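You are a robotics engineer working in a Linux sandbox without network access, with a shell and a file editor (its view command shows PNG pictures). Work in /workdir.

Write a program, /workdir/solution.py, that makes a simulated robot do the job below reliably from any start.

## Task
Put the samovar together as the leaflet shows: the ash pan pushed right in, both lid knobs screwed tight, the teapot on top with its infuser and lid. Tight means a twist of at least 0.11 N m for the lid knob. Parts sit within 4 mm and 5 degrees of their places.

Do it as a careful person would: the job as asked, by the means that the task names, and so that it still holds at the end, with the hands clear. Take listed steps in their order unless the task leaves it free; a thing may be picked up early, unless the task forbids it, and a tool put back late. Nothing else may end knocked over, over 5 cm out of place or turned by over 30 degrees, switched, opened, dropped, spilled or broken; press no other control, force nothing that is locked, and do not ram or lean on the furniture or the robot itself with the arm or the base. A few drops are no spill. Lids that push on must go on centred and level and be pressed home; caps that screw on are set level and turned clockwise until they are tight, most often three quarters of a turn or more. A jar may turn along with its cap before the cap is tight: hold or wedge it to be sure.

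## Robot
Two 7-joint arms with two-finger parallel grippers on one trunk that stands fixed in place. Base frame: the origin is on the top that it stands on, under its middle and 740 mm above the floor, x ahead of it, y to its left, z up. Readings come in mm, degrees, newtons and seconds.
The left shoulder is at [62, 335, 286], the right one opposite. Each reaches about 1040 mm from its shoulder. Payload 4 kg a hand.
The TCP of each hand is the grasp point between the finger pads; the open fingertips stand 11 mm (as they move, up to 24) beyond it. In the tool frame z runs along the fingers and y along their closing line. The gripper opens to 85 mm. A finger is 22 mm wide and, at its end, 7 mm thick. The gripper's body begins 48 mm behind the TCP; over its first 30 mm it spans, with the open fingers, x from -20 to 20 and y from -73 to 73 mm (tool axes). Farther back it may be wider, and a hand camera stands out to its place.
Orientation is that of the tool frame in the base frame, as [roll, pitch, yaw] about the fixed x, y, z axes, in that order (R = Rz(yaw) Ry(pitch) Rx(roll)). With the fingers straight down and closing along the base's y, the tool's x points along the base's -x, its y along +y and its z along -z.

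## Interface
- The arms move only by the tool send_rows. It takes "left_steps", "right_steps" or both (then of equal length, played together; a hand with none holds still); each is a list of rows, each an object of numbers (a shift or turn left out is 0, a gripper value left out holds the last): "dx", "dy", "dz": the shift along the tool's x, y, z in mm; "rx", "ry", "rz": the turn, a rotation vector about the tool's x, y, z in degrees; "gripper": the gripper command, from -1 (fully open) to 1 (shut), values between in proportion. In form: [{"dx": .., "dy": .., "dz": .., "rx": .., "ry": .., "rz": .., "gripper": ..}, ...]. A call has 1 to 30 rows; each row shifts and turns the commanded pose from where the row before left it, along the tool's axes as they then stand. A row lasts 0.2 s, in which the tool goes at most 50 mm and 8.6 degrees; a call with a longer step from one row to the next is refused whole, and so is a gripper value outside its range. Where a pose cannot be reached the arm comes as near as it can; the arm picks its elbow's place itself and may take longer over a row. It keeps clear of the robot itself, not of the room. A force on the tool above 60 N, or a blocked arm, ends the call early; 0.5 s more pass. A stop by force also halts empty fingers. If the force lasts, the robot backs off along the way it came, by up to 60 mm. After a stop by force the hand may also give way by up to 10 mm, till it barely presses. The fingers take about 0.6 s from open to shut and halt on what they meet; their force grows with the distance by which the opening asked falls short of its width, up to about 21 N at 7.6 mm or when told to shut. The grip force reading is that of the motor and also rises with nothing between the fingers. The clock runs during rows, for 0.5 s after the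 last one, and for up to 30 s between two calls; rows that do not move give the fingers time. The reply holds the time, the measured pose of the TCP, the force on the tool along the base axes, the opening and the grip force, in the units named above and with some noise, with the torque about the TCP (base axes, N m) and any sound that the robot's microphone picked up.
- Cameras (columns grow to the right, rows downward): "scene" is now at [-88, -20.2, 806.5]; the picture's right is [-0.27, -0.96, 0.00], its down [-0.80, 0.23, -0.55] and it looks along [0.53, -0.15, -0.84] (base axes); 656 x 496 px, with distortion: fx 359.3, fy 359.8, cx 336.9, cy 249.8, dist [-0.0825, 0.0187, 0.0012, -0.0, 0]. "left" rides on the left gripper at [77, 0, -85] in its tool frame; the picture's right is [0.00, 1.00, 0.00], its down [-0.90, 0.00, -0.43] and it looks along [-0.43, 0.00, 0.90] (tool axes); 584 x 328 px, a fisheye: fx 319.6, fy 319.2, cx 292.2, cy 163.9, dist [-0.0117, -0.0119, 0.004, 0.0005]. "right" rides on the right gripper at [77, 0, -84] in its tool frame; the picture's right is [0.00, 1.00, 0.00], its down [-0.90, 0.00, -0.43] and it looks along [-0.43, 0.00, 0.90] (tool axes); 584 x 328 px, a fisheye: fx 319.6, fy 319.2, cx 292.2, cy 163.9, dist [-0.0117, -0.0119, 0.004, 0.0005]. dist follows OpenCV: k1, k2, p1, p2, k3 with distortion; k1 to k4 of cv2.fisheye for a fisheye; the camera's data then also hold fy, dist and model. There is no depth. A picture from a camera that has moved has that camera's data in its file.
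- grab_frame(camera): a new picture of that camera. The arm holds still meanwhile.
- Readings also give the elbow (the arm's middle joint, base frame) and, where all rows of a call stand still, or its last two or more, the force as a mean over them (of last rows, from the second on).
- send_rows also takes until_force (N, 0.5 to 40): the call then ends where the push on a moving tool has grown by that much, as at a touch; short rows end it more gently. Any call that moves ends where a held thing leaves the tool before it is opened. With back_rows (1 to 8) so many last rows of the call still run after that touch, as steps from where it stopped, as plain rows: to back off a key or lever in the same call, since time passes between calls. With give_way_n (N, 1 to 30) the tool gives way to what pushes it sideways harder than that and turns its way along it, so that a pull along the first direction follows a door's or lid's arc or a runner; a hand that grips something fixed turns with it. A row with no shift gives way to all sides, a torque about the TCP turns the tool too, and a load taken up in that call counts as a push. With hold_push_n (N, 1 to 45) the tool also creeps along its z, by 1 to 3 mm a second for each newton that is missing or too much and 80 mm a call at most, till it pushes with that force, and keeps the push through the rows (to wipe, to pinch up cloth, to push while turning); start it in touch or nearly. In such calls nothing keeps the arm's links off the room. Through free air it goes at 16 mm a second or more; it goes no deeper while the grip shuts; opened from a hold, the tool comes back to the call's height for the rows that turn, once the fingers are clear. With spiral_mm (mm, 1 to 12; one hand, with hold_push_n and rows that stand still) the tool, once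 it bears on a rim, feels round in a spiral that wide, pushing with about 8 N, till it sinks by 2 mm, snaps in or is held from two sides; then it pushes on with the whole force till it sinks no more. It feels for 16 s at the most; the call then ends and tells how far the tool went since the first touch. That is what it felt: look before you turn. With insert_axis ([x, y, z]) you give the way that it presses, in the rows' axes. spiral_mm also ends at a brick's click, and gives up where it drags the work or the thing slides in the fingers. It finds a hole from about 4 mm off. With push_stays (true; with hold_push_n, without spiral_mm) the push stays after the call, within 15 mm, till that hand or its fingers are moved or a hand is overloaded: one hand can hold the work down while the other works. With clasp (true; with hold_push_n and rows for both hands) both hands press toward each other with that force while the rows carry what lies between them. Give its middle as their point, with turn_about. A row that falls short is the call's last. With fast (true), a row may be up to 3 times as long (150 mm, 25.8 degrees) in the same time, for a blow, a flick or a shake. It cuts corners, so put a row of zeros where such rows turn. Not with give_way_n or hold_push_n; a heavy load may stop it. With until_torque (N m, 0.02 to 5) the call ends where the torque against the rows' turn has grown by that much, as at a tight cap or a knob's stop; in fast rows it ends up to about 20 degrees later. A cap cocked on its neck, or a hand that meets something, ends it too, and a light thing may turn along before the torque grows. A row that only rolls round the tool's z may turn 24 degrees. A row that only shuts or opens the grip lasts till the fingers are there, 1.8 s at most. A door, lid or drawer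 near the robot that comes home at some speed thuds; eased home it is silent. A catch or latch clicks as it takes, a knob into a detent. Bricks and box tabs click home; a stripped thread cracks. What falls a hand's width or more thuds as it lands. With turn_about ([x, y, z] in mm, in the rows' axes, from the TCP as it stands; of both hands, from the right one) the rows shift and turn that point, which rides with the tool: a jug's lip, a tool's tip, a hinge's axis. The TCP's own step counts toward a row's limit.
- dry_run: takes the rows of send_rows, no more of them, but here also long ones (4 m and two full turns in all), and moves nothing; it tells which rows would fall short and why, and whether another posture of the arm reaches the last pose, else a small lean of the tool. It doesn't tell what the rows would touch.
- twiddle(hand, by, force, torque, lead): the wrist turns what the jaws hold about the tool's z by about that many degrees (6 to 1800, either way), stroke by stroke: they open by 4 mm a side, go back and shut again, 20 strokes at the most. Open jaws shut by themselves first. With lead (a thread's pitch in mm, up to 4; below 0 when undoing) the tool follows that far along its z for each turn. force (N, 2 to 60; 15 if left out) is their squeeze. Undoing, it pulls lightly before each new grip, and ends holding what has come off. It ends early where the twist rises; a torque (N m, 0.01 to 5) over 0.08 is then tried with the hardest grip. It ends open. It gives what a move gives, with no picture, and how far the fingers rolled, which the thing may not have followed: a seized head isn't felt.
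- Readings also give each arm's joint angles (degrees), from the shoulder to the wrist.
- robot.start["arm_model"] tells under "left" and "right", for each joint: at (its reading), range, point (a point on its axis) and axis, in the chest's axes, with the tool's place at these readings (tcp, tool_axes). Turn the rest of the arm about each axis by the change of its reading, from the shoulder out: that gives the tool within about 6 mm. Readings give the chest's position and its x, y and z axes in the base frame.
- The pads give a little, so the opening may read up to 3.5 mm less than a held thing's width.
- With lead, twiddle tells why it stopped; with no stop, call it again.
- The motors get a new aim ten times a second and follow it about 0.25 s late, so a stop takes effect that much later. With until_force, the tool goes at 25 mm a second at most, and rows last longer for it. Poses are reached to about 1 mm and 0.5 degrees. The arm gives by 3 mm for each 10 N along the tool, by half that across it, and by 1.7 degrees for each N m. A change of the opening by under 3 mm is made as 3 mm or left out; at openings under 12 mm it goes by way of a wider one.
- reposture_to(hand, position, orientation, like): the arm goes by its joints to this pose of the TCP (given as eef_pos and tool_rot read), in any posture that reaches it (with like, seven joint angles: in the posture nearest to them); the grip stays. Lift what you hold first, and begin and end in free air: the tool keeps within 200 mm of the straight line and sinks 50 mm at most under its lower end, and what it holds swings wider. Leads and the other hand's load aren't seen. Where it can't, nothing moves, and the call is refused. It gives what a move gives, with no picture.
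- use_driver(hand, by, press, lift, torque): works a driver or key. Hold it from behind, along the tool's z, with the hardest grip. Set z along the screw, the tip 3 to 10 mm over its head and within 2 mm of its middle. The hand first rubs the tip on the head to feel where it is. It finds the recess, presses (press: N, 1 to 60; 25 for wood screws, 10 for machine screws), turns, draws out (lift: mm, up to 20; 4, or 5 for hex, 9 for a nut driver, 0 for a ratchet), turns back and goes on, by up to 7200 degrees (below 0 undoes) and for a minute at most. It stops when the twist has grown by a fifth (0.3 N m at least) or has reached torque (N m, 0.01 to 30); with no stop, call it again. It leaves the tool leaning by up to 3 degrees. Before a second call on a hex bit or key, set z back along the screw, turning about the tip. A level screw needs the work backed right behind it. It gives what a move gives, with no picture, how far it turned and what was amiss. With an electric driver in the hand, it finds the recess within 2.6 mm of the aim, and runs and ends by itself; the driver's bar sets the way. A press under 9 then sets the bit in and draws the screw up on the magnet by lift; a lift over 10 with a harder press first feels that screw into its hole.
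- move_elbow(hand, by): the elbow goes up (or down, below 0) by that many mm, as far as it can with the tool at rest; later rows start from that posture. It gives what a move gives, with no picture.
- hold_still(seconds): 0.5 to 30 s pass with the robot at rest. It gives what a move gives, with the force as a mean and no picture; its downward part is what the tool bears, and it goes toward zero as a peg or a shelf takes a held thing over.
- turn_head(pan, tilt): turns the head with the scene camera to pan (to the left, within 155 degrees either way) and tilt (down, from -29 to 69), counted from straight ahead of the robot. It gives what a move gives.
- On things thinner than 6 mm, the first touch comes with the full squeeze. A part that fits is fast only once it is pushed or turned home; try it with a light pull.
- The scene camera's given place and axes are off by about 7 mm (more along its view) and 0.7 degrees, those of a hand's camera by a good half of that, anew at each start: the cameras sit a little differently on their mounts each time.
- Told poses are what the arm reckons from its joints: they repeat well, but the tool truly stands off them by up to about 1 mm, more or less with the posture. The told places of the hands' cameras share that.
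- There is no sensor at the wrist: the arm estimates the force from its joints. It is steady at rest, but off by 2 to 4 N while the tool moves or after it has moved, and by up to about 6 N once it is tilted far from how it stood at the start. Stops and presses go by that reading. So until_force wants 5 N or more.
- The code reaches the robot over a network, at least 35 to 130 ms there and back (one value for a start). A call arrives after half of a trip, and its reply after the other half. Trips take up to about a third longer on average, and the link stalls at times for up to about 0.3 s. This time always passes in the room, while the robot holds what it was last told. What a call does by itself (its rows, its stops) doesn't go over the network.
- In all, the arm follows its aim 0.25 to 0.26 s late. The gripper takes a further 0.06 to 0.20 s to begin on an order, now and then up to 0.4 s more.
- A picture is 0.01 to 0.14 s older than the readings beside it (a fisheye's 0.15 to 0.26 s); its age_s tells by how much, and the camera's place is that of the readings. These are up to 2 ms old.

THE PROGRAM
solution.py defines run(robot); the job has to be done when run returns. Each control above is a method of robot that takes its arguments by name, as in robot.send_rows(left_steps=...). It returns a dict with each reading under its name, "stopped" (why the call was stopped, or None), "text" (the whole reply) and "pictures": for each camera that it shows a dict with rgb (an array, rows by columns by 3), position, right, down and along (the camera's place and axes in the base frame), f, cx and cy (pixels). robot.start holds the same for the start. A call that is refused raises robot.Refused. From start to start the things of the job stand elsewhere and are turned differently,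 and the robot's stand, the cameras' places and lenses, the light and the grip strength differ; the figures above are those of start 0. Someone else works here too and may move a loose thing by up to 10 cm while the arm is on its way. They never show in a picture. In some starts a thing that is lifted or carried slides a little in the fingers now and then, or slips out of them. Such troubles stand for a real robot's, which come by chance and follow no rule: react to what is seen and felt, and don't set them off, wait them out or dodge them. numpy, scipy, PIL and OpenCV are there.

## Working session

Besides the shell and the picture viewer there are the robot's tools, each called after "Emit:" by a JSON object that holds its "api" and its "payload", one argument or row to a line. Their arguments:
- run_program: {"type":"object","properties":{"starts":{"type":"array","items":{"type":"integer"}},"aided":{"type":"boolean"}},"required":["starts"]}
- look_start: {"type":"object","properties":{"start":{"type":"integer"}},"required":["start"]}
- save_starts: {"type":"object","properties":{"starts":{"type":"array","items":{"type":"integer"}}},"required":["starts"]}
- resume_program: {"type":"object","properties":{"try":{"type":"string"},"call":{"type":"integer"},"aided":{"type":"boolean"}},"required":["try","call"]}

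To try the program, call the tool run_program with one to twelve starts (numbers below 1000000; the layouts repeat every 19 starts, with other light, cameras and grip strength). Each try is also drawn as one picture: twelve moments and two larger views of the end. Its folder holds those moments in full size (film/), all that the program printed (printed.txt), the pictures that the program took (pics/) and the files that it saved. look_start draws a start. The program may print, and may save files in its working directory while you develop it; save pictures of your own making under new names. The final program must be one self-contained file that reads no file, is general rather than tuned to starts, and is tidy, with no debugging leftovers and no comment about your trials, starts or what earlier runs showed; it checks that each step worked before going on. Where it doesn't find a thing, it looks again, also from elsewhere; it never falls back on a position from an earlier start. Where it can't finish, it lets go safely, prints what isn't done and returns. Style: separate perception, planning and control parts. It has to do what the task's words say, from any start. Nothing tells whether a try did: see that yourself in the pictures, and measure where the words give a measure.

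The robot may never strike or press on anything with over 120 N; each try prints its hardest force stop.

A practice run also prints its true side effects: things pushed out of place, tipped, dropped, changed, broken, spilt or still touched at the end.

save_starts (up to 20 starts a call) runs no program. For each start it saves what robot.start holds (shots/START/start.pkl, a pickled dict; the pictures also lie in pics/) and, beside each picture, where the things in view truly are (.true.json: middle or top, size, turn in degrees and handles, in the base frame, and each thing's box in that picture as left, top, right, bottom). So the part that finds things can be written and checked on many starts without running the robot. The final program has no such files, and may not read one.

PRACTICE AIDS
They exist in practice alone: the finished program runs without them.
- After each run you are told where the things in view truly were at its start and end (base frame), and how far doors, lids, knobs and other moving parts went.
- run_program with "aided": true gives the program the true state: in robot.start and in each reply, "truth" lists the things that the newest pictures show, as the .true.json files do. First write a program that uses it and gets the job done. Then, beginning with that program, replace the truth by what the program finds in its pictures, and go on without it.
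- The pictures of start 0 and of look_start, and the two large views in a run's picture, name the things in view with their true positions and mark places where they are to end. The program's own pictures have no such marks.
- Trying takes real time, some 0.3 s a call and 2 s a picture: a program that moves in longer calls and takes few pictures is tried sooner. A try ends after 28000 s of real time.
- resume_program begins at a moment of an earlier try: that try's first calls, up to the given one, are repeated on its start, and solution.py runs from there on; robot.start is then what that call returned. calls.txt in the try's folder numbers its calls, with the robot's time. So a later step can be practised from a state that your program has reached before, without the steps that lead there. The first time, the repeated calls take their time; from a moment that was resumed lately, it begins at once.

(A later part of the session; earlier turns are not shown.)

```bash
cd /workdir && cat src/i_job.py
```

```text
from h_control import *  # DEV

# ======================================================================================
# The job
# ======================================================================================

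TWIST, TIGHT = 0.15, 0.12  # the twist that a knob is given, and the least that it has to take, in N m
TOLERANCE = 3.2, 3.7  # how far a part may seem to sit from its place, in mm and degrees
RATTLE = 1.0  # by how much the loose tap handle may turn while the other parts go on
LID_PLAY = 2.4  # how far the lid slides along with a knob before it turns
SLACK = 2.5  # how much sooner or later than expected a part may bear on its seat
PATIENCE = 20  # steps that are spent on one part at most
ABOVE_ALL = 360.0  # a height at which the tool clears everything on the table
POKES = [(0.0, 0.0)] + [(r * np.cos(a), r * np.sin(a)) for r in (1.3, 2.6) for a in np.radians([0, 180, 60, 240, 120, 300])]
SLOT_TRIES = [(0, 0.5), (0, 4), (3, 2), (-3, 2), (0, 8), (0, -3), (3, 7), (-3, 7), (0, 12), (6, 2), (-6, 2)]  # aside and up


@dataclass
class Load:
    """A part in the fingers. Its poses are in the tool's frame."""
    name: str
    grip: Grip
    taken: np.ndarray  # as it lay when the fingers shut
    held: np.ndarray  # as it lies now


def require(stopped):
    if stopped:
        raise Trouble(stopped)


def twist_told(stopped):
    """The twist that was reached, from the reason why the wrist stopped turning."""
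    figure = re.search(r"about ([\d.]+) N m", stopped)
    return TWIST if "torque asked for" in stopped else float(figure[1]) if figure else 0.0


def succeeds(step, *arguments):
    """Runs a step and tells whether it went through. The arithmetic can fail on a picture that shows too little."""
    try:
        step(*arguments)
    except (Trouble, ArithmeticError, LookupError, ValueError) as trouble:
        if not isinstance(trouble, Trouble): import traceback, sys; traceback.print_exc(file=sys.stdout)  # DEV
        print(f"Trouble: {trouble}")
        return False
    return True


class Job:
    def __init__(self, robot):
        self.rig, self.watcher = Rig(robot), Watcher()
        self.planner = Planner(self.rig.arms)
        self.hand, self.load = "left", None  # the working hand and what it holds
        self.at_rim = None  # the hand whose fingers are at the boiler's rim
        self.way_out = []  # tool poses through which the working hand gets back to free air
        self.done = set()  # the parts that were found to sit as they should
        self.tight = set()  # the knobs that have taken the full twist

    @property
    def world(self):
        return self.watcher.world

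    @property
    def undone(self):
        return [seat.name for seat in SEATS if seat.name not in self.done]

    def is_laden(self, hand):
        return self.load is not None and hand == self.hand

    # Getting about

    def park(self, hand):
        rig, q = self.rig, self.planner.parks[hand]
        if gap(rig.tool(hand), rig.arms[hand].tool_pose(q))[0] > 30:
            if "boiler" in self.watcher.lost and rig.tool(hand)[2, 3] < ABOVE_ALL:
                rig.feel(hand, moved(rig.aims[hand], (ABOVE_ALL - rig.tool(hand)[2, 3]) * Z), force=12)
            self.travel(q, hand)

    def make_room_for(self, hand):
        """Parks the other arm; this one too if it is in the way."""
        if not succeeds(self.park, other(hand)):
            self.park(hand)
            self.park(other(hand))

    def park_both(self):
        self.make_room_for(self.hand)
        self.park(self.hand)

    def use(self, hand):
        self.make_room_for(hand)
        self.hand = hand

    def surroundings(self, hand):
        """The world without the part in the hand, and the balls of the hand with that part."""
        balls = hand_balls(self.rig.opening(hand))
        if not self.is_laden(hand):
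            return self.world, balls
        return self.world.changed(**{self.load.name: None}), np.vstack([balls, load_balls(kind_of(self.load.name), self.load.held)])

    def travel(self, q, hand=None):
        rig, hand = self.rig, hand or self.hand
        world, balls = self.surroundings(hand)
        path = self.planner.route(world, hand, rig.posture(hand), q, balls, rig.posture(other(hand)), self.is_laden(hand))
        try:
            if path is None:
                raise Trouble(f"the {hand} arm finds no free way")
            for end in path:
                start = rig.posture(hand)
                for waypoint in np.linspace(start, end, int(np.abs(end - start).max() / 70) + 2)[1:]:
                    require(rig.swing_to(hand, waypoint))
        except Trouble:
            rig.arms[hand].shun(q)
            raise

    def roll_to(self, angle):
        """Turns the last joint to that angle, or as far towards it as there is room."""
        rig, hand = self.rig, self.hand
        world, balls = self.surroundings(hand)
        q = np.linspace(rig.posture(hand), np.append(rig.posture(hand)[:6], angle), 40)
        room = self.planner.room(world, hand, q, balls, rig.posture(other(hand)))
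        free = q[np.minimum.accumulate(room) > min(room[0] - 2, 8)]
        if abs(free[-1, 6] - q[0, 6]) > 5:
            require(rig.roll_to(hand, free[-1, 6]))

    def back_out(self):
        while self.way_out:
            self.rig.line(self.hand, self.way_out.pop())

    # Looking

    def look(self, camera=None):
        if self.load:
            self.world.things[self.load.name] = self.rig.tool(self.hand) @ self.load.held
        camera = camera or self.hand
        return self.watcher.picture(camera, self.rig.frame(camera), self.rig.bodies())

    def look_at(self, point, distance=300.0):
        """Takes a picture of a point with the empty hand that gets there best; None if there is no such hand."""
        views = {hand: not self.is_laden(hand) and self.planner.view(self.world, hand, point, distance, q)
                 for hand, q in self.rig.postures().items()}
        if not any(views.values()):
            return None
        hand = cheapest(views)
        self.make_room_for(hand)
        self.travel(views[hand].q, hand)
        return self.look(hand)

    def watch_samovar(self, hand, focus):
        """Measures the samovar with a hand's camera, again if it seems to be on the move."""
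        for _ in range(3):
            before, picture = self.world.things["boiler"], self.look(hand)
            if self.is_laden(hand):
                self.check_load(picture)
            self.watcher.follow_samovar(picture, focus)
            if gap(before, self.world.things["boiler"])[0] < 4:
                break
            self.rig.call("hold_still", seconds=1.0)

    def find_samovar(self):
        """Finds the samovar after it has moved, first from afar and then from above."""
        self.park_both()
        from_afar = self.watcher.sight_samovar(self.look("scene"))
        picture = self.look_at(self.world.top(), 200.0)
        if not (self.watcher.sight_samovar(picture) if picture else from_afar):
            raise Trouble("the samovar is nowhere to be seen")
        self.watcher.lost.discard("boiler")

    def get_bearings(self):
        """Finds the table, the wall and the boiler before the arms go anywhere."""
        rig, watcher = self.rig, self.watcher
        pictures = [self.look(camera) for camera in ("scene", *HANDS)]
        watcher.read_room(pictures)
        for angle in (70, -70, 0):
            if "boiler" in self.world.things and watcher.drawings > 4.5:
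                break
            for hand in HANDS:
                rig.line(hand, moved(rig.aims[hand], 45 * Z))
                rig.roll_to(hand, angle)
            pictures += [self.look(camera) for camera in (*HANDS, "scene")]
            watcher.read_room(pictures)
        if "boiler" not in self.world.things:
            raise Trouble("the boiler is nowhere to be seen")
        return pictures

    def calibrate(self, hand):
        """Views the boiler from two heights and two sides, and returns the pictures."""
        rig, point = self.rig, apply(self.world.things["boiler"], (0, 0, 180))
        view = self.planner.view(self.world, hand, point, 170.0, rig.posture(hand), 100.0)
        if not view:
            return []
        self.use(hand)
        self.travel(view.q)
        side = 1 if view.q[6] > 0 else -1
        self.roll_to(side * max(70, abs(view.q[6])))
        pictures = [self.look()]
        self.watcher.sight_boiler(pictures[0])
        self.roll_to(rig.posture(hand)[6] - 170 * side)
        pictures.append(self.look())
        self.watcher.sight_boiler(pictures[1])
        self.way_out = [rig.aims[hand]]
        require(rig.line(hand, rig.aims[hand] @ shift(z=100)))
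        pictures.append(self.look())
        self.roll_to(rig.posture(hand)[6] + 170 * side)
        pictures.append(self.look())
        self.way_out = [rig.aims[hand] @ shift(z=-60)]
        self.back_out()
        self.watcher.calibrate_hand(pictures)
        return pictures

    def survey(self):
        self.watcher = watcher = Watcher()
        pictures = self.get_bearings()
        self.planner.choose_parks(self.world, self.rig.postures())
        close = []
        for hand in HANDS:
            close += self.calibrate(hand)
        self.use(other(self.hand))
        pictures.append(self.look("scene"))
        watcher.world = self.world.changed(lid=None)
        heads = [picture for picture in pictures if picture.camera == "scene"]
        watcher.calibrate_head(heads)
        watcher.read_room(heads + close)
        watcher.review(heads[-1])
        for picture in close[0::4] + close[1::4]:
            watcher.review(picture)
        watcher.calibrate_head(heads)
        watcher.review(heads[-1])
        if watcher.drawings < 8:
            picture = self.look_at(self.world.middle("leaflet"), 330.0)
            watcher.read_room(heads + close + [picture] * bool(picture))
        self.planner.choose_parks(self.world, self.rig.postures())

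    def search(self, name, looks):
        """Looks at the likeliest places that have not been searched, till the thing is found."""
        for _ in range(looks):
            spot = self.watcher.spot_to_search(name) if name in self.watcher.missing() else None
            if spot is None:
                break
            picture = self.look_at(spot)
            if picture:
                self.watcher.review(picture)
            self.watcher.give_up_on(spot)

    # Handling

    def grip_pose(self, plan):
        """The tool's pose for the planned grip on the part as it now lies."""
        name, grip = plan.name, plan.grip
        if name in self.watcher.lost:
            raise Trouble(f"the {name} has gone")
        T = nearest_alike(kind_of(name), self.world.things[name], plan.pick.T @ inverse(grip.T)) @ grip.T
        distance, angle = gap(T, plan.pick.T)
        if distance > 20 or angle > 15 or swept_room(self.world, T[None], hand_balls(grip.spread))[0] < 0:
            raise Trouble(f"the {name} lies otherwise than planned")
        return T

    def grasp(self, plan):
        rig, watcher, hand, name, grip = self.rig, self.watcher, plan.hand, plan.name, plan.grip
        self.planner.tried[name].append(plan.pick.T)
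        self.use(hand)
        rig.open_to(hand, grip.spread)
        self.travel(plan.pick.q)
        pictures = [self.look()]
        watcher.review(pictures[0])
        T = self.grip_pose(plan)
        self.way_out = [T @ shift(z=-HOVER)]
        require(rig.line(hand, T @ shift(z=-50)) or rig.feel(hand, T @ shift(z=-28)))
        pictures.append(self.look())
        watcher.measure(pictures, name)
        T = self.grip_pose(plan)
        require(rig.line(hand, T @ shift(z=-20)))
        if rig.feel(hand, T, near=SLACK) and gap(rig.tool(hand), T)[0] > SLACK:
            raise Trouble(f"the fingers bear on something on their way to the {name}")
        rig.open_to(hand, 0)
        if abs(rig.opening(hand) - grip.width) > grip.give:
            rig.open_to(hand, grip.spread)
            watcher.lose(name)
            raise Trouble(f"the fingers missed the {name}")
        off = inverse(rig.tool(hand)) @ T
        held = shift(off[0, 3], 0, off[2, 3]) @ turn(Y, rotvec(off[:3, :3])[1]) @ inverse(grip.T)
        self.load, self.way_out = Load(name, grip, held, held), []
        self.world.fitted.discard(name)

    def take(self, plan):
        rig, hand = self.rig, plan.hand
        height = clearing_height(self.world, plan.name)
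        self.grasp(plan)
        self.way_out = [moved(rig.aims[hand], height * Z)]
        require(rig.line(hand, moved(rig.aims[hand], 15 * Z), 5) or rig.line(hand, self.way_out[0]))
        self.way_out = []

    def check_load(self, picture):
        """Finds out whether the part is still in the fingers, and how it lies there."""
        load, tool = self.load, self.rig.tool(self.hand)
        if self.rig.opening(self.hand) < 5:
            raise Trouble(f"the {load.name} slipped out")
        if not load.grip.blind:
            held = self.watcher.in_fingers(picture, load.name, tool, load.held)
            load.held = held if max(gap(held, load.taken)) > 2 else load.taken
            self.world.things[load.name] = tool @ load.held

    def tool_for(self, goal):
        """The tool's pose, near its present one, that brings the part in the fingers to a goal."""
        load = self.load
        return nearest_alike(kind_of(load.name), goal, self.rig.tool(self.hand) @ load.held) @ inverse(load.held)

    def let_go(self):
        """Opens the fingers and backs off; returns two pictures of the part."""
        rig, hand, load = self.rig, self.hand, self.load
        self.world.things[load.name] = rig.tool(hand) @ load.held
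        self.load, self.way_out = None, [rig.tool(hand) @ shift(z=-HOVER)]
        rig.open_to(hand, load.grip.spread)
        require(rig.line(hand, rig.aims[hand] @ shift(z=-28), 10))
        pictures = [self.look()]
        self.back_out()
        return pictures + [self.look()]

    def put_down(self, stance):
        """Sets the part in the fingers down on the table."""
        rig, hand, load = self.rig, self.hand, self.load
        goal = stance.T @ inverse(load.grip.T)
        self.travel(stance.q)
        self.check_load(self.look())
        T = self.tool_for(goal)
        self.way_out = [moved(T, LIFT * Z)]
        require(rig.line(hand, moved(T, 10 * Z)))
        rig.feel(hand, moved(T, -6 * Z), 1.5, 6, 10)
        pictures = self.let_go()
        T = pose([*self.world.things[load.name][:2, 3], goal[2, 3]], goal[:3, :3])
        self.world.things[load.name] = upright(T, 0.0) if angle_between(T[:3, 2], Z) < 30 else T
        self.watcher.fallen.add(kind_of(load.name))
        self.watcher.measure(pictures, load.name)

    def aim_at(self, seat):
        """Looks at the part in the fingers and at its seat; returns the tool's pose that seats it."""
        mouth = seat.place - np.multiply(seat.way, seat.depth * (seat.way[2] < 0))
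        self.watch_samovar(self.hand, apply(self.world.things["boiler"], mouth))
< truncated lines 338-350 >
... - seat.thread
            if -SLACK < short < guided:
                return
            require(rig.line(hand, moved(rig.aims[hand], max(3, seat.depth + 3 - seat.thread - short) * Z), 10))
            if short < 0:
                break
        self.done.discard(seat.on)
        self.watcher.lose("boiler")
        raise Trouble(f"the {seat.name} does not find its seat")

    def screw_on(self, seat, least=0.0):
        """Screws the knob on till it has twice been found tight. That needs so many degrees at least."""
        rig, hand, rolled, tight = self.rig, self.hand, 0.0, 0
        while tight < 2:
            stopped = rig.twiddle(hand, by=1200, torque=TWIST, lead=1.0, force=20)
            rolled, tight = rolled + max(rig.reading["fingers rolled"], 30), tight + 1 if stopped else 0
            if rolled >= least:
                self.world.threaded.add(seat.name)
            if rolled > 3000 or (stopped and twist_told(stopped) < TIGHT):
                raise Trouble(f"the knob does not get tight: {stopped}")
        if rolled < least:
            rig.twiddle(hand, by=-rolled - 200, lead=-1.0, force=40)
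            rig.open_to(hand, 0)
            self.back_out()
            raise Trouble("the knob binds")
        self.tight.add(seat.name)
        self.straighten_lid(seat)

    def straighten_lid(self, seat):
        """Turns back the lid that has come along with a knob, by shutting the fingers where that knob belongs."""
        rig, hand, world = self.rig, self.hand, self.world
        self.measure_seated(seat, [self.look()])
        boiler, tool = world.things["boiler"], rig.tool(hand)
        around = unit(np.cross(Z, boiler[:3, :3] @ seat.place))
        roll = (heading(tool[:3, 1]) - heading(around)) % 180 - 180 * (rig.posture(hand)[6] * rig.arms[hand].clockwise > 0)
        here, there = (moved(tool, (T - tool)[:3, 3] * (1, 1, 0)) for T in (world.things[seat.name], boiler @ PLACES[seat.name]))
        require(rig.line(hand, here))
        rig.open_to(hand, self.load.grip.spread)
        require(rig.line(hand, here @ turn(Z, roll)) or rig.line(hand, moved(there, LID_PLAY * around) @ turn(Z, roll), 4))
        rig.open_to(hand, 0)
        rig.line(hand, there @ turn(Z, roll))
        world.things.update({name: boiler @ PLACES[name] for name in world.fitted if kind_of(name) in ("lid", "knob")})

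    def reach_for_rim(self, hand, stance):
        for back in (45, 0):
            self.watch_samovar(hand, stance.T[:3, 3])
            T = self.world.things["boiler"] @ stance.on_boiler
            if gap(T, stance.T)[0] > 20:
                raise Trouble("the samovar stands elsewhere")
            self.at_rim = hand
            require(self.rig.feel(hand, T @ shift(z=-back)))

    def hold_rim(self, hand, stance):
        rig = self.rig
        rig.open_to(hand, RIM[0].spread)
        self.travel(stance.q, hand)
        if succeeds(self.reach_for_rim, hand, stance):
            rig.open_to(hand, 0)
        if abs(rig.opening(hand) - RIM[0].width) > 4:
            self.watcher.lose("boiler")
            raise Trouble("the fingers did not get hold of the boiler's rim")
        self.watcher.follow_turn(self.look(hand), apply(rig.aims[hand], (0, 0, 15)))

    def release_rim(self):
        hand, self.at_rim = self.at_rim, None
        if hand:
            self.rig.open_to(hand, RIM[0].spread)
            self.rig.line(hand, self.rig.aims[hand] @ shift(z=-HOVER))

    def shunt(self, hand, stance, course):
        """Slides the boiler over the table by its rim."""
        self.use(hand)
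        self.hold_rim(hand, stance)
        start = self.world.things["boiler"]
        any(self.rig.line(hand, start @ inverse(course[0]) @ T @ stance.on_boiler, 4, until_force=20) for T in course[1:])
        self.world.things.update(self.world.samovar(upright(self.rig.tool(hand) @ inverse(stance.on_boiler), 0.0)))
        self.release_rim()
        self.watcher.lose("boiler")

    def enter_slot(self, seat, T):
        """Feels the pan's nose into the slot, trying round about when it bears on the front; returns the aim that fitted."""
        rig, hand, (across, way) = self.rig, self.hand, self.world.goal(seat)[:3, :2].T
        for aside, lift in SLOT_TRIES:
            aim = moved(T, aside * across)
            require(rig.line(hand, moved(aim, lift * Z - (seat.depth + 4) * way), 5))
            rig.line(hand, moved(aim, lift * Z - (seat.depth - 9) * way), 1.5, until_force=5)
            if seat.depth - (aim - rig.tool(hand))[:3, 3] @ way > 3.2:
                return aim
            require(rig.line(hand, moved(rig.aims[hand], -6 * way), 5))
        self.watcher.lose("boiler")
        raise Trouble("the pan does not find its slot")

    def push_pan(self, seat, T):
        """Pushes the pan towards the tool pose T till it stops."""
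        rig, hand, way = self.rig, self.hand, self.world.goal(seat)[:3, 1]
        rim = rig.tool(self.at_rim)
        stages = [(45, 2.5, 30), (25, 4, 15), (6, 4, 12), (-25, 1.5, 8)]
        stages = [stage for stage in stages if (T - rig.aims[hand])[:3, 3] @ way > stage[0] + 5]
        for i, (short, step, force) in enumerate(stages):
            home = moved(T, (rig.tool(self.at_rim) - rim)[:3, 3] @ way * way)
            if rig.line(hand, moved(home, -short * way), step, until_force=force if i else 26):
                break
        self.world.things["boiler"] = moved(self.world.things["boiler"], (rig.tool(self.at_rim) - rim)[:3, 3] @ way * way)
        rig.line(hand, rig.tool(hand))
        if (self.tool_for(self.world.goal(seat)) - rig.tool(hand))[:3, 3] @ way > TOLERANCE[0]:
            raise Trouble("the pan sticks")

    def fit_pan(self, stance, seat):
        """Pushes the pan into its slot while the other hand holds the boiler."""
        rig, hand = self.rig, self.hand
        self.hold_rim(other(hand), stance.brace)
        self.way_out.append(moved(self.tool_for(self.world.goal(seat)), -(seat.depth + 10) * self.world.goal(seat)[:3, 1]))
        require(rig.line(hand, self.way_out[-1], 10))
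        self.push_pan(seat, self.enter_slot(seat, self.aim_at(seat)))

    def lower_in(self, T, seat):
        """Lowers a part on to its seat; a knob is screwed tight there."""
        rig, hand = self.rig, self.hand
        if seat.thread:
            if angle_between(T[:3, 2], -Z) > 3:
                raise Trouble("the knob has tilted in the fingers")
            require(rig.line(hand, moved(T, (seat.depth + 15) * Z)))
            self.roll_to(-150 * rig.arms[hand].clockwise)
            T = self.tool_for(self.world.goal(seat))
        require(rig.feel(hand, moved(T, (seat.depth + 6) * Z)))
        self.insert(seat, self.aim_at(seat))
        if seat.thread:
            self.screw_on(seat, 500)

    def fit_in(self, stance, seat):
        self.planner.tried[seat.name].append(stance.T)
        self.travel(stance.q)
        self.way_out = [self.rig.aims[self.hand]]
        T = self.aim_at(seat)
        if gap(T, stance.T)[0] > 40:
            raise Trouble("the samovar stands elsewhere")
        if seat.name == "pan":
            self.fit_pan(stance, seat)
        else:
            self.lower_in(T, seat)
        self.confirm(seat, self.let_go())

    def drive_home(self, seat):
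        """Takes hold of the pan or a knob where it sits, and pushes or screws it on."""
        plan = self.planner.transfer(self.world, seat.name, self.world.goal(seat), seat, self.rig.postures(), {}, set())
        if not plan:
            raise Trouble(f"the {seat.name} is out of reach")
        self.grasp(plan)
        if seat.thread:
            self.straighten_lid(seat)
            if seat.name not in self.tight:
                self.screw_on(seat)
        else:
            self.hold_rim(other(plan.hand), plan.place.brace)
            self.push_pan(seat, moved(self.rig.aims[plan.hand], -self.world.offset(seat)[1, 3] * self.world.goal(seat)[:3, 1]))
        self.confirm(seat, self.let_go())

    def measure_seated(self, seat, pictures):
        """Measures the samovar, and then a part at its seat."""
        self.world.fitted.discard(seat.name)
        try:
            self.watcher.follow_samovar(pictures[-1], self.world.goal(seat)[:3, 3])
        finally:
            self.world.fitted.add(seat.name)
        self.watcher.measure(pictures, seat.name)

    def sits_right(self, seat, pictures):
        """Tells whether a part is in its place. With a knob, the lid counts too; how that is turned shows from higher up."""
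        self.measure_seated(seat, pictures)
        for picture in self.look_twice_at(self.world.top(), (190.0, 150.0, 240.0)) if seat.thread else ():
            self.watcher.follow_samovar(picture)
        seats = [seat, SEAT_OF["lid"]] if seat.thread else [seat]
        limits = TOLERANCE[0], TOLERANCE[1] - RATTLE * (seat.name == "handle" and "insert" not in self.done)
        return all(np.less(gap(self.world.offset(each), np.eye(4)), limits).all() for each in seats)

    def confirm(self, seat, pictures):
        self.release_rim()
        if not self.sits_right(seat, pictures):
            raise Trouble(f"the {seat.name} does not sit right")
        self.done.add(seat.name)

    def note_drop(self):
        """Notes that the part has left the fingers: into its seat, or else to somewhere on the table."""
        name, world, self.load = self.load.name, self.world, None
        seat, place = SEAT_OF[name], world.things[name][:2, 3]
        miss = np.linalg.norm(world.goal(seat)[:2, 3] - place) if seat.on in world.samovar() else np.inf
        if 15 <= miss < 130:
            self.done.discard(seat.on)
        if miss < 15:
            self.watcher.suppose_seated(name, upright(world.things[name], seat.place[2]))
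        else:
            world.things[name] = resting(kind_of(name), (0, 0), *place)
            self.watcher.lose(name)

    def recover(self):
        """Gets the hands back to free air and empties them."""
        rig, hand, load = self.rig, self.hand, self.load
        if load:
            self.world.things[load.name] = rig.tool(hand) @ load.held
            if self.world.is_fast(SEAT_OF[load.name]):
                self.world.fitted.add(load.name)
                self.let_go()
            elif rig.opening(hand) < 5:
                self.note_drop()
        self.back_out()
        self.release_rim()
        if "boiler" in self.watcher.lost:
            self.find_samovar()
        if self.load:
            self.use(hand)
            load.grip = replace(load.grip, T=inverse(load.held))
            stance = self.planner.set_down(self.world, load.name, hand, load.grip, rig.posture(hand))
            if not stance:
                raise Trouble(f"there is no place to put the {load.name} down")
            self.put_down(stance)
            self.watcher.doubt(load.name)

    def locate(self, name):
        """Makes sure that it is known where the things on the table lie, this part above all."""
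        watcher = self.watcher
        watcher.review(self.look("scene"))
        for each in watcher.missing():
            self.search(each, 12 if each == name else 2)
        if name in watcher.missing():
            watcher.sight_on_samovar(self.look_twice_at(self.world.top(), (130.0, 180.0)), name)
        if name in watcher.missing():
            watcher.suppose_seated(name, self.world.goal(SEAT_OF[name]))
            raise Trouble(f"the {name} is nowhere on the table")

    def look_twice_at(self, point, distances=(100.0, 160.0, 220.0)):
        """Takes two close pictures of a point from different sides."""
        picture = next(filter(None, (self.look_at(point, distance) for distance in distances)), None)
        if not picture:
            raise Trouble("no camera gets close enough")
        self.hand = picture.camera
        angle = self.rig.posture(self.hand)[6]
        self.roll_to(angle - np.copysign(110, angle))
        return [picture, self.look()]

    def bring(self, seat):
        """Brings a part to its seat, or makes that easier."""
        question, well_seen = (self.world, seat, self.rig.postures()), self.watcher.grain[seat.name] < 0.8
        if shunt := self.planner.shunt(self.world, [SEAT_OF[name] for name in self.undone], self.rig.postures()):
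            self.shunt(*shunt)
        elif plan := self.planner.next_transfer(*question) or self.planner.make_way(*question) or (well_seen and self.planner.pluck(*question)):
            self.take(plan)
            if plan.seated:
                self.fit_in(plan.place, seat)
            else:
                self.put_down(plan.place)
        else:
            for picture in self.look_twice_at(self.world.middle(seat.name)):
                self.watcher.review(picture)
            raise Trouble(f"there is no way to bring the {seat.name} to its seat")

    def advance(self, seat):
        """Does one step towards getting a part on its seat."""
        name = seat.name
        if name in self.world.fitted:
            right = self.sits_right(seat, self.look_twice_at(apply(self.world.things[name], GRIPS[kind_of(name)][0].T[:3, 3])))
            if self.world.is_fast(seat):
                self.drive_home(seat)
            elif right:
                self.done.add(name)
        if name not in self.done:
            self.locate(name)
            self.bring(seat)

    def step(self, name):
        """Recovers from the last step and, unless that has undone an earlier part, goes on with this one."""
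        done = set(self.done)
        self.recover()
        if self.done == done:
            self.advance(SEAT_OF[name])

    def work_on(self):
        """Works on the first part that isn't done. It passes over one that is at its seat and can't be bettered."""
        tries = Counter()
        while names := [name for name in self.undone if tries[name] < PATIENCE or name not in self.world.fitted - self.watcher.supposed]:
            if tries[names[0]] == PATIENCE:
                break
            tries[names[0]] += 1
            succeeds(self.step, names[0])

    def assemble(self):
        """Fits the parts in the leaflet's order, and at last checks the loose tap handle once more."""
        if any(succeeds(self.survey) for _ in range(3)):
            self.work_on()
        if not self.undone:
            self.done.discard("handle")
            self.work_on()

    def lay_off(self):
        """Lowers the part in the fingers on to whatever is under it, and lets go."""
        rig, hand = self.rig, self.hand
        rig.feel(hand, moved(rig.aims[hand], -rig.tool(hand)[2, 3] * Z), force=6)
        self.let_go()

    def retire(self):
        """Empties the hands and gets them clear."""
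        if not succeeds(self.recover) and self.load:
            succeeds(self.lay_off)
        if self.planner.parks:
            succeeds(self.park_both)


def run(robot):
    job = Job(robot)
    job.assemble()
    job.retire()
    print("Not done: " + ", ".join(job.undone) if job.undone else "The samovar is assembled.")
```

```bash
cd /workdir && cat src/g_plan.py
```

```text
from d_body import *  # DEV

# ======================================================================================
# Planning
# ======================================================================================

HOVER = 75.0  # how far back from a grip the hand looks at the part
STANDOFF = 25.0  # how far ahead of its seat a part is held for the last look
LIFT = 70.0
EASY = 42.0, 52.0  # the risk up to which a transfer is good enough, and one of the pan
REGRIP = 15.0  # the risk of putting a part down and taking it anew
AWKWARD = 88.0  # the cost of a seat from which on the boiler had better stand elsewhere
RIM_PLAY = 12  # by how much less than the fingers at its rim the boiler turns
BULK = hand_balls(85.0)[hand_balls(85.0)[:, 3] > 20]  # the bulk of a hand
JOINT_WEIGHTS = np.array([1.0, 1.0, 0.8, 1.0, 0.7, 0.7, 0.5])


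@dataclass
class Stance:
    """A tool pose at which something is done, with the postures on the way there and away again."""
    T: np.ndarray
    path: np.ndarray
    cost: float
    brace: "Stance" = None  # of the other hand, if that has to hold the boiler meanwhile
    on_boiler: np.ndarray = None  # the tool in the boiler's frame, if it holds the boiler

    @property
    def q(self):
        return self.path[0]


@dataclass
class Transfer:
    name: str
    hand: str
    grip: Grip
    pick: Stance
    place: Stance
    seated: bool
    cost: float

    @property
    def risk(self):
        return self.cost - lean_cost(self.grip.lean)


def other(hand):
    return HANDS[1 - HANDS.index(hand)]


def by_cost(choices):
    return sorted(filter(None, choices), key=lambda each: each.cost)


def cheapest(stances):
    """The hand that has the better stance."""
    return min((hand for hand in HANDS if stances[hand]), key=lambda hand: stances[hand].cost)


def way_in(seat, boiler):
    """The offsets from its final pose through which a part comes; without a seat it is put down from above."""
    if seat is None:
        return np.array([LIFT * Z, 0 * Z])
    back = -boiler[:3, :3] @ seat.way
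    if back[2] > 0.5:
        return np.array([back * (seat.depth + STANDOFF), 0 * Z])
    return np.array([back * (seat.depth + 10) + 60 * Z, back * (seat.depth + 10), 0 * Z])


def clearing_height(world, name):
    """How far a part has to be lifted to be clear of what it stands in."""
    heights = LIFT + np.arange(0, 70, 10)
    lifted = apply(world.things[name], SHAPES[kind_of(name)].skin) + heights[:, None, None] * Z
    return heights[np.argmax(world.changed(**{name: None}).room(lifted, 0.0) > 8)]


def grips_for(kind, seat):
    """The grips that may serve, the best first. A knob is screwed on from straight above."""
    return by_cost(grip for grip in GRIPS[kind] if not (seat and kind == "knob" and grip.lean))


def steps_along(offsets, step=12.0):
    return np.vstack([np.linspace(a, b, int(np.linalg.norm(b - a) / step) + 2) for a, b in zip(offsets, offsets[1:])])


def load_balls(kind, held):
    """Balls that stand for a part whose pose in the tool's frame is held."""
    return np.c_[apply(held, SHAPES[kind].skin), np.zeros(len(SHAPES[kind].skin))]


def yaws_for(kind, rest):
    return [0] if REPEATS[kind] == ROUND and rest[1] % 180 == 0 else range(0, 360, 30)


def swept_room(world, tools, balls, offsets=np.zeros((1, 3)), back=(0.0,)):
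    """For each tool pose, the least gap while it goes through the offsets and back along its own axis."""
    centres = np.einsum("nij,kj->nki", tools[:, :3, :3], balls[:, :3]) + tools[:, None, :3, 3]
    shifts = offsets[None] - np.array(back)[None, :, None] * tools[:, None, :3, 2]
    return world.room(centres[:, None] + shifts[:, :, None], balls[:, 3], 12.0).min(1)


class Planner:
    """Chooses grips, postures and ways, always for one arm with the other one parked."""

    def __init__(self, arms):
        self.arms, self.parks = arms, {}
        self.feet = {f"foot {hand}": pose(arm.shoulder * (1, 1, 0)) for hand, arm in arms.items()}
        self.random = np.random.default_rng(0)
        self.tried = defaultdict(list)  # for each part, the tool poses at which it was to be taken or seated

    def room(self, world, hand, q, balls=np.empty((0, 4)), beside=None):
        """For each posture, the least gap from the links and the tool's balls to the room and the robot."""
        arm = self.arms[hand]
        centres, radii = arm.link_balls(q, np.vstack([balls, BULK]))
        d = world.room(centres[:, 4:-len(BULK)], radii[4:-len(BULK)])
        coarse = np.r_[np.ones(len(arm.LINKS), bool), np.arange(len(balls)) % 6 == 0, np.ones(len(BULK), bool)]
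        centres, radii = centres[:, coarse], radii[coarse]
        beside = np.atleast_2d(self.parks[other(hand)] if beside is None else beside)
        fixed = np.vstack([self.arms[other(hand)].balls(each, 85.0) for each in beside])
        fixed = fixed[fixed[:, 3] > 10]
        apart = cdist(centres.reshape(-1, 3), fixed[:, :3]).reshape(len(centres), len(radii), -1)
        d = np.minimum(d, (apart - radii[:, None] - fixed[:, 3]).min((1, 2)) - 10)
        own = np.linalg.norm(centres[:, 15:, None] - centres[:, None, :8], axis=-1)
        return np.minimum(d, (own - radii[15:, None] - radii[:8]).min((1, 2)))

    def strain(self, hand, q, near):
        """What a posture costs for being near the joints' ends, twisted, or far from the one before."""
        twist = 0.06 * (np.abs(q[:, 2]) + np.abs(q[:, 4])) + 0.4 * np.maximum(0, np.abs(q[:, 2]) - 45)
        shunned = 40 * (cdist(q, self.arms[hand].shunned, "chebyshev") < 20).sum(1)
        return np.maximum(0, 22 - self.arms[hand].slack(q)) + twist + shunned + 0.08 * np.linalg.norm((q - near) * JOINT_WEIGHTS, axis=1)

    def stance(self, world, hand, tools, tracks, costs, near, balls, beside=None):
        """The best of these tool poses. From the posture found, the arm can follow that pose's track."""
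        arm, rough = self.arms[hand], []
        for T, track, cost in zip(tools, tracks, costs):
            q = arm.postures(track[0])
            if len(q) and arm.reaches(np.array(track)).all():
                rough.append((cost + self.strain(hand, q, near).min(), cost, T, track, q))
        best = None
        for bound, cost, T, track, q in sorted(rough, key=first):
            if best and best.cost < bound + 3:
                break
            path, good = [], np.ones(len(q), bool)
            for waypoint in track:
                q, done = arm.refine(q, waypoint, 7)
                good &= done & (arm.slack(q) > 5)
                path.append(q)
            if good.any():
                path = np.array(path)[:, good]
                room = self.room(world, hand, path.reshape(-1, 7), balls, beside).reshape(len(track), -1).min(0)
                total = np.mean([self.strain(hand, q, near) for q in path], 0) + 0.5 * (40 - room) + 1e3 * (room < 6)
                i = total.argmin()
                if total[i] < 1e3 and (best is None or cost + total[i] < best.cost):
                    best = Stance(T, path[:, i], cost + total[i])
        return best

    def grip_stance(self, world, hand, name, poses, grip, near, way=None):
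        """How to take a part at one of these poses or, given its way in, how to bring it there and let go."""
        tools = poses @ grip.T
        keep = (tools[:, 2, 2] < 0.05) & self.arms[hand].reaches(tools)
        without, there = world.changed(**{name: None}), world.changed(**{name: poses[0]}, **self.feet)
        carried = steps_along(np.array([LIFT * Z, 0 * Z]) if way is None else way)
        room = np.full(len(tools), np.inf)
        for scene, opening, how in ((without, grip.width, {}), (there, grip.spread, {}),
                                    (there, grip.spread, dict(back=np.linspace(8, HOVER, 6))),
                                    (without, grip.width, dict(offsets=carried))):
            if not keep.any():
                return None
            room[keep] = np.minimum(room[keep], swept_room(scene, tools[keep], hand_balls(opening), **how))
            keep &= room > 1.0
        tools, backs = tools[keep], -HOVER * tools[keep, :3, 2]
        tracks = [[moved(T, offset) for offset in ([back, 0 * Z, LIFT * Z] if way is None else [*way, back])]
                  for T, back in zip(tools, backs)]
        costs = 3 * np.maximum(0, 4 - room[keep]) + 0.6 * np.maximum(0, np.degrees(np.arccos(-0.999 * tools[:, 2, 2])) - 45)
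        costs += [20 * max(0, sum(max(gap(T, tried)) < 20 for tried in self.tried[name]) - 1) for T in tools]
        return self.stance(without, hand, tools, tracks, costs, near, np.empty((0, 4)))

    def rim_stance(self, world, hand, angles, course, near, beside=None):
        """How to take the boiler by its rim, at one of these angles, and go with it through a course of poses."""
        grips, back = [(turn(Z, angle) @ grip.T, grip.cost) for angle in angles for grip in RIM], shift(z=-HOVER)
        tracks = [[course[0] @ T @ back, *(course @ T), course[-1] @ T @ back] for T, _ in grips]
        stance = self.stance(world.changed(boiler=None), hand, [track[1] for track in tracks], tracks,
                             [cost for _, cost in grips], near, hand_balls(RIM[0].spread), beside)
        if stance:
            stance.on_boiler = inverse(course[0]) @ stance.T
        return stance

    def placing(self, world, hand, name, goal, seat, grip, near):
        """How to bring a part to its goal. The pan goes in so stiffly that the other hand has to hold the boiler."""
        boiler, helper = world.things["boiler"], other(hand)
        stance = self.grip_stance(world, hand, name, alike(kind_of(name), goal), grip, near, way_in(seat, boiler))
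        if stance and seat and name == "pan":
            stance.brace = self.rim_stance(world.changed(pan=None), helper, [0], [boiler], self.parks[helper], stance.path)
            if not stance.brace:
                return None
            stance.cost += stance.brace.cost / 2
        return stance

    def transfer(self, world, name, goal, seat, postures, picks, barred, grips=None):
        """The best way to carry a part to a goal in one grip.

        For each hand and grip, picks keeps how the part is taken, and barred whether the goal is out of reach.
        """
        kind, best = kind_of(name), None
        for grip, hand in itertools.product(grips or grips_for(kind, seat), HANDS):
            if best and best.cost < grip.cost + 12:
                break
            if (hand, grip) in barred:
                continue
            if (hand, grip) not in picks:
                picks[hand, grip] = self.grip_stance(world, hand, name, alike(kind, world.things[name]), grip, postures[hand])
            pick = picks[hand, grip]
            if not pick or (best and best.cost < grip.cost + pick.cost + 6):
                continue
            place = self.placing(world, hand, name, goal, seat, grip, pick.path[-1])
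            if not place:
                barred.add((hand, grip))
                continue
            parked = np.abs(postures[other(hand)] - self.parks[other(hand)]).max() < 10
            cost = grip.cost + pick.cost + place.cost + (0 if parked else 6)
            if best is None or cost < best.cost:
                best = Transfer(name, hand, grip, pick, place, seat is not None, cost)
        return best

    def free_spots(self, world, name, keep_off=()):
        """Clear places on the table to put a part down at, the handiest first."""
        grid = np.mgrid[100:800:25, -600:600:25, 0:1].reshape(3, -1).T.astype(float)
        radius = SHAPES[kind_of(name)].radius
        room = world.changed(**{name: None}).room(grid[:, None, None] + [[[0, 0, 200.0]]], 0.0, 200.0)[:, 0]
        for each, T in world.things.items():
            if each != name:
                room = np.minimum(room, cdist(grid[:, :2], apply(T, SHAPES[kind_of(each)].skin)[:, :2]).min(1))
        if len(keep_off):
            room = np.minimum(room, cdist(grid[:, :2], keep_off[:, :2]).min(1))
        room = np.minimum(room, world.inside_table(grid)) - radius
        reach = cdist(grid[:, :2], [arm.shoulder[:2] for arm in self.arms.values()])
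        cost = (np.maximum(0, 110 - room) + 0.3 * np.maximum(0, 220 - world.inside_table(grid))
                + 0.3 * np.abs(reach - 480).min(1) + 0.3 * np.maximum(0, reach - 620).max(1)
                + 0.08 * np.linalg.norm(grid - world.middle(name), axis=1) + 1e3 * ((room < 25) | (reach.min(1) < 220)))
        spots = []
        while cost.min() < 1e3 and len(spots) < 5:
            spots.append(grid[cost.argmin()])
            cost[np.linalg.norm(grid - spots[-1], axis=1) < 120] = np.inf
        return spots

    def seat_is_free(self, world, seat, limit=np.inf):
        """Whether a part can come to its seat in some grip, at no more than that cost."""
        kind, goal, way = kind_of(seat.name), world.goal(seat), way_in(seat, world.things["boiler"])
        loose = world.changed(**dict.fromkeys([seat.name, "boiler", *world.fitted]))
        if swept_room(loose, goal[None], load_balls(kind, np.eye(4)), steps_along(way))[0] < 5:
            return False
        for grip, hand in itertools.product(grips_for(kind, seat), HANDS):
            place = grip.cost + 12 < limit and self.placing(world, hand, seat.name, goal, seat, grip, self.parks[hand])
            if place and grip.cost + place.cost < limit:
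                return True
        return False

    def seats_are_free(self, world, seats, limit):
        """Whether these parts can come to their seats in turn. Only the first has to get past the loose ones."""
        for seat in seats:
            if not self.seat_is_free(world, seat, limit):
                return False
            things = world.changed(**{each.name: None for each in seats if each.name not in world.fitted}).things
            world = World({**things, seat.name: world.goal(seat)}, world.table, world.fitted | {seat.name})
        return True

    def shunt(self, world, seats, postures):
        """How to slide the open boiler to where these seats are free, if they aren't: the hand, its stance and the course."""
        if "lid" in world.fitted or self.seats_are_free(world, seats, AWKWARD):
            return None
        boiler, others = world.things["boiler"], world.changed(**dict.fromkeys(world.samovar()))
        skin = np.vstack([apply(T, SHAPES[name].skin) for name, T in world.samovar(np.eye(4)).items()])
        shifts = [0 * X] + [r * rotation(Z, a) @ X for r in (40, 80) for a in range(0, 360, 45)]
        moves = itertools.product(shifts, (0, 25, -25, 50, -50, 75, -75, 100, -100, 130, -130))
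        for v, angle in sorted(moves, key=lambda move: np.linalg.norm(move[0]) + 1.2 * abs(move[1]))[1:]:
            goal, angle = moved(boiler @ turn(Z, angle), v), angle + np.sign(angle) * RIM_PLAY
            course = np.array([moved(boiler @ turn(Z, s * angle), s * v) for s in np.linspace(0, 1, 9)])
            points = np.array([apply(T, skin) for T in course])
            room = others.room(points, 0.0, table=False)
            if (room < min(room[0] - 1, 18)).any() or world.inside_table(course[-1, :3, 3]) < 130:
                continue
            if self.seats_are_free(world.changed(**world.samovar(goal)), seats, AWKWARD - 16):
                course = course[:min(9, 1 + 500 // max(abs(angle), 1))]
                stances = {hand: self.rim_stance(world, hand, range(0, 360, 45), course[[0, len(course) // 2, -1]], postures[hand])
                           for hand in HANDS}
                if any(stances.values()):
                    hand = cheapest(stances)
                    return hand, stances[hand], course
        return self.shunt(world, seats[:1], postures) if len(seats) > 1 else None

    def put_downs(self, world, name, rest, postures, picks, keep_off=(), grips=None):
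        """Yields ways to put a part down on a free place so that it rests as asked."""
        kind = kind_of(name)
        for spot in self.free_spots(world, name, keep_off):
            goals = [resting(kind, rest, *spot[:2], yaw) for yaw in yaws_for(kind, rest)]
            yield from by_cost(self.transfer(world, name, goal, None, postures, picks, set(), grips) for goal in goals)

    def can_carry(self, world, name, hand, grip, start, goal):
        balls = np.vstack([hand_balls(grip.width), load_balls(kind_of(name), inverse(grip.T))])
        return self.route(world.changed(**{name: None}), hand, start, goal, balls, laden=True) is not None

    def has_routes(self, world, plan, start):
        """Whether the arm can get to a transfer's part, and on with it."""
        return (self.route(world, plan.hand, start, plan.pick.q, hand_balls(plan.grip.spread)) is not None and
                self.can_carry(world, plan.name, plan.hand, plan.grip, plan.pick.path[-1], plan.place.q))

    def series(self, world, seat, postures, rests, barred):
        """The first of the safest series of transfers that ends on the seat, and the risk of that series.

        On its way the part may be put down to rest in the given ways, from the last of them to the first.
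        """
        name, picks = seat.name, {}
        best, risk = self.transfer(world, name, world.goal(seat), seat, postures, picks, barred), np.inf
        if best and self.has_routes(world, best, postures[best.hand]):
            risk = best.risk
        for i, rest in enumerate(rests):
            plans = itertools.islice(self.put_downs(world, name, rest, postures, picks), 24)
            while risk > EASY[kind_of(name) == "pan"] + REGRIP * (i + 1) and (plan := next(plans, None)):
                if plan.risk + REGRIP < risk:
                    there = world.changed(**{name: plan.place.T @ inverse(plan.grip.T)})
                    total = max(plan.risk, self.series(there, seat, self.parks, rests[:min(i, 1)], barred)[1]) + REGRIP
                    if total < risk and self.has_routes(world, plan, postures[plan.hand]):
                        best, risk = plan, total
        return best if risk < np.inf else None, risk

    def next_transfer(self, world, seat, postures):
        """Straight to the seat if that can be done well, else to a place on the table that brings the part closer."""
        kind, tilt = kind_of(seat.name), angle_between(world.things[seat.name][:3, 2], Z)
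        if (kind == "teapot" and tilt > 45) or not self.seat_is_free(world, seat):
            return None
        rests = [rest for rest in PUTS[kind] if angle_between(resting(kind, rest)[:3, 2], Z) < tilt + 20]
        return self.series(world, seat, postures, rests, set())[0]

    def make_way(self, world, seat, postures):
        """How to put a loose part aside that hinders this one; None if there is no such part."""
        name, goal = seat.name, world.goal(seat)
        track = np.vstack([goal[:3, 3] + steps_along(way_in(seat, world.things["boiler"]) * 2), world.middle(name)])
        apart = {each: cdist([world.middle(each)], track).min() for each in world.things
                 if kind_of(each) in GRIPS and each not in (name, *world.fitted)}
        near = sorted((each for each in apart if apart[each] < 170), key=apart.get)
        for group in [[each] for each in near] + [near] * (len(near) > 1):
            if self.next_transfer(world.changed(**dict.fromkeys(group)), seat, postures):
                for each, rest in ((each, rest) for each in group for rest in PUTS[kind_of(each)]):
                    for plan in self.put_downs(world, each, rest, postures, {}, track):
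                        return plan
        return None

    def pluck(self, world, seat, postures):
        """How to bring a part that no proper grip gets at to a free place, held anyhow."""
        name, kind, T, picks = seat.name, kind_of(seat.name), world.things[seat.name], {}
        if kind == "teapot" and -0.85 < T[2, 2] < 0.75:
            return self.right_teapot(world, postures)
        grips = by_cost(TEAPOT_FOOT if kind == "teapot" else rough_grips(kind, T))
        if name not in world.fitted or self.seat_is_free(world, seat):
            for rest in PUTS[kind]:
                for plan in itertools.islice(self.put_downs(world, name, rest, postures, picks, T[None, :3, 3], grips), 5):
                    if self.has_routes(world, plan, postures[plan.hand]):
                        return plan
        return None

    def right_teapot(self, world, postures):
        """How to turn the teapot up from its side till it rights itself. The jaws stay level, as it may swing in them."""
        T, others, picks = world.things["teapot"], world.changed(teapot=None), {}
        grips = by_cost(grip for grip in TEAPOT_NECK if abs((T @ grip.T)[2, 1]) < 0.55)
        turns = [rotation(np.cross(Z, T[:3, 2]), tilt) @ upright(T, 0.0)[:3, :3] for tilt in (10, 28)]
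        for spot in world.middle("teapot"), *self.free_spots(world, "teapot"):
            goals = [touching("teapot", R, *spot[:2]) for R in turns]
            goals = [goal for goal in goals if others.room(apply(goal, SHAPES["teapot"].skin), 0.0, table=False) > 15]
            for plan in by_cost(self.transfer(world, "teapot", goal, None, postures, picks, set(), grips) for goal in goals):
                if self.has_routes(world, plan, postures[plan.hand]):
                    return plan
        return None

    def set_down(self, world, name, hand, grip, start):
        """How to put the part in the hand down on a free place, upright if that can be done."""
        kind, spots, best = kind_of(name), self.free_spots(world, name), None
        for rest, spot in itertools.product(PUTS[kind], spots):
            if best and (best.cost < 35 or spot is spots[0]):
                break
            goals = [alike(kind, resting(kind, rest, *spot[:2], yaw)) for yaw in yaws_for(kind, rest)]
            found = [self.grip_stance(world, hand, name, poses, grip, start, way_in(None, None)) for poses in goals]
            stance = min(filter(None, [best, *found]), key=lambda each: each.cost, default=None)
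            if stance is not best and self.can_carry(world, name, hand, grip, start, stance.q):
                best = stance
        return best

    def view(self, world, hand, point, distance, near, closer=0.0):
        """A stance from which the hand's camera sees a point, and from which the hand can come that much closer."""
        aims = [(0, 0)] + list(itertools.product(range(0, 360, 45), (20, 40)))
        tools, costs = [], []
        for yaw, lean in aims:
            T = pose(point, rotation(Z, yaw)) @ turn(Y, 180 + lean) @ shift(z=-distance)
            if world.room(np.linspace(T[:3, 3], point - 55 * T[:3, 2], 16)[None], 0.0)[0] > 5:
                tools += [T @ turn(Z, roll) for roll in range(0, 360, 45)]
                costs += [lean] * 8
        tracks = [[T, T @ shift(z=closer)] for T in tools]
        return self.stance(world, hand, tools, tracks, costs, near, hand_balls(85.0))

    def route(self, world, hand, start, goal, balls, beside=None, laden=False):
        """Postures to go through from start to goal, or None. A load is kept away from the table's edge."""
        arm, ends, halfway = self.arms[hand], np.array([start, goal]), (start + goal) / 2
        at_ends, places = self.room(world, hand, ends, balls, beside), arm.tool_places(ends)
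        inland = min(world.inside_table(places).min(), 200) if laden else -np.inf

        def clear(q):
            allowed = np.minimum((at_ends - 2 + 0.7 * cdist(q, ends, "chebyshev")).min(1), margin)
            return (self.room(world, hand, q, balls, beside) >= allowed) & (world.inside_table(arm.tool_places(q)) > inland - stray)

        bases = [(start, places[0]), (goal, places[1]), (halfway, places.mean(0) - 60 * Z)]
        raised = [arm.refine(q, pose(place + height * Z, arm.tool_pose(q)[:3, :3]), 12) for q, place in bases for height in (60, 130, 220)]
        anchors = np.vstack([ends, *(q[done] for q, done in raised), self.parks.get(hand, start)])
        for margin, stray, count, spread in ((28, 15, 60, 15), (22, 30, 200, 30), (12, np.inf, 300, 50)):
            a, b = anchors[self.random.integers(len(anchors), size=(2, count))]
            more = np.vstack([anchors[2:], a + (b - a) * self.random.random((count, 1)) + self.random.normal(0, spread, (count, 7))])
            more = more[(arm.slack(more) > 8) & (arm.forward(more)[2][:, 2, 2] < 0)]
            nodes = np.vstack([ends, more[clear(more)] if len(more) else more])
            climbs = 0.2 * laden * np.maximum(0, arm.tool_places(nodes)[:, 2] - places[:, 2].max())
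            lengths, checked = cdist(nodes * JOINT_WEIGHTS, nodes * JOINT_WEIGHTS) + 12 + climbs + climbs[:, None], set()
            for _ in range(150):
                before = dijkstra(lengths, indices=1, return_predecessors=True)[1]
                path = [0]
                while path[-1] >= 0 and path[-1] != 1:
                    path.append(before[path[-1]])
                if path[-1] < 0:
                    break
                for i, j in set(zip(path, path[1:])) - checked:
                    if not clear(np.linspace(nodes[i], nodes[j], int(lengths[i, j] / 2))).all():
                        lengths[i, j] = lengths[j, i] = 0
                        break
                    checked.add((i, j))
                else:
                    return nodes[path[1:]]
        return None

    def choose_parks(self, world, postures):
        """For each arm, a posture with the hand high, close to the shoulder and away from the samovar."""
        self.parks = dict(postures)
        for hand, arm in self.arms.items():
            q = np.array([(q1, 14, 0, 66, 0, 100, np.clip(postures[hand][6], -90, 90)) for q1 in range(-120, 121, 10)], float)
            tool = arm.tool_places(q)
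            away = np.minimum(np.linalg.norm((tool - world.middle("boiler"))[:, :2], axis=1), 480)
            room = world.room(arm.link_balls(q)[0][:, 4:], 120.0)
            self.parks[hand] = q[np.argmax(away + np.minimum(np.abs(tool[:, 1]), 450) + 0.2 * tool[:, 0] + 10 * room)]
```

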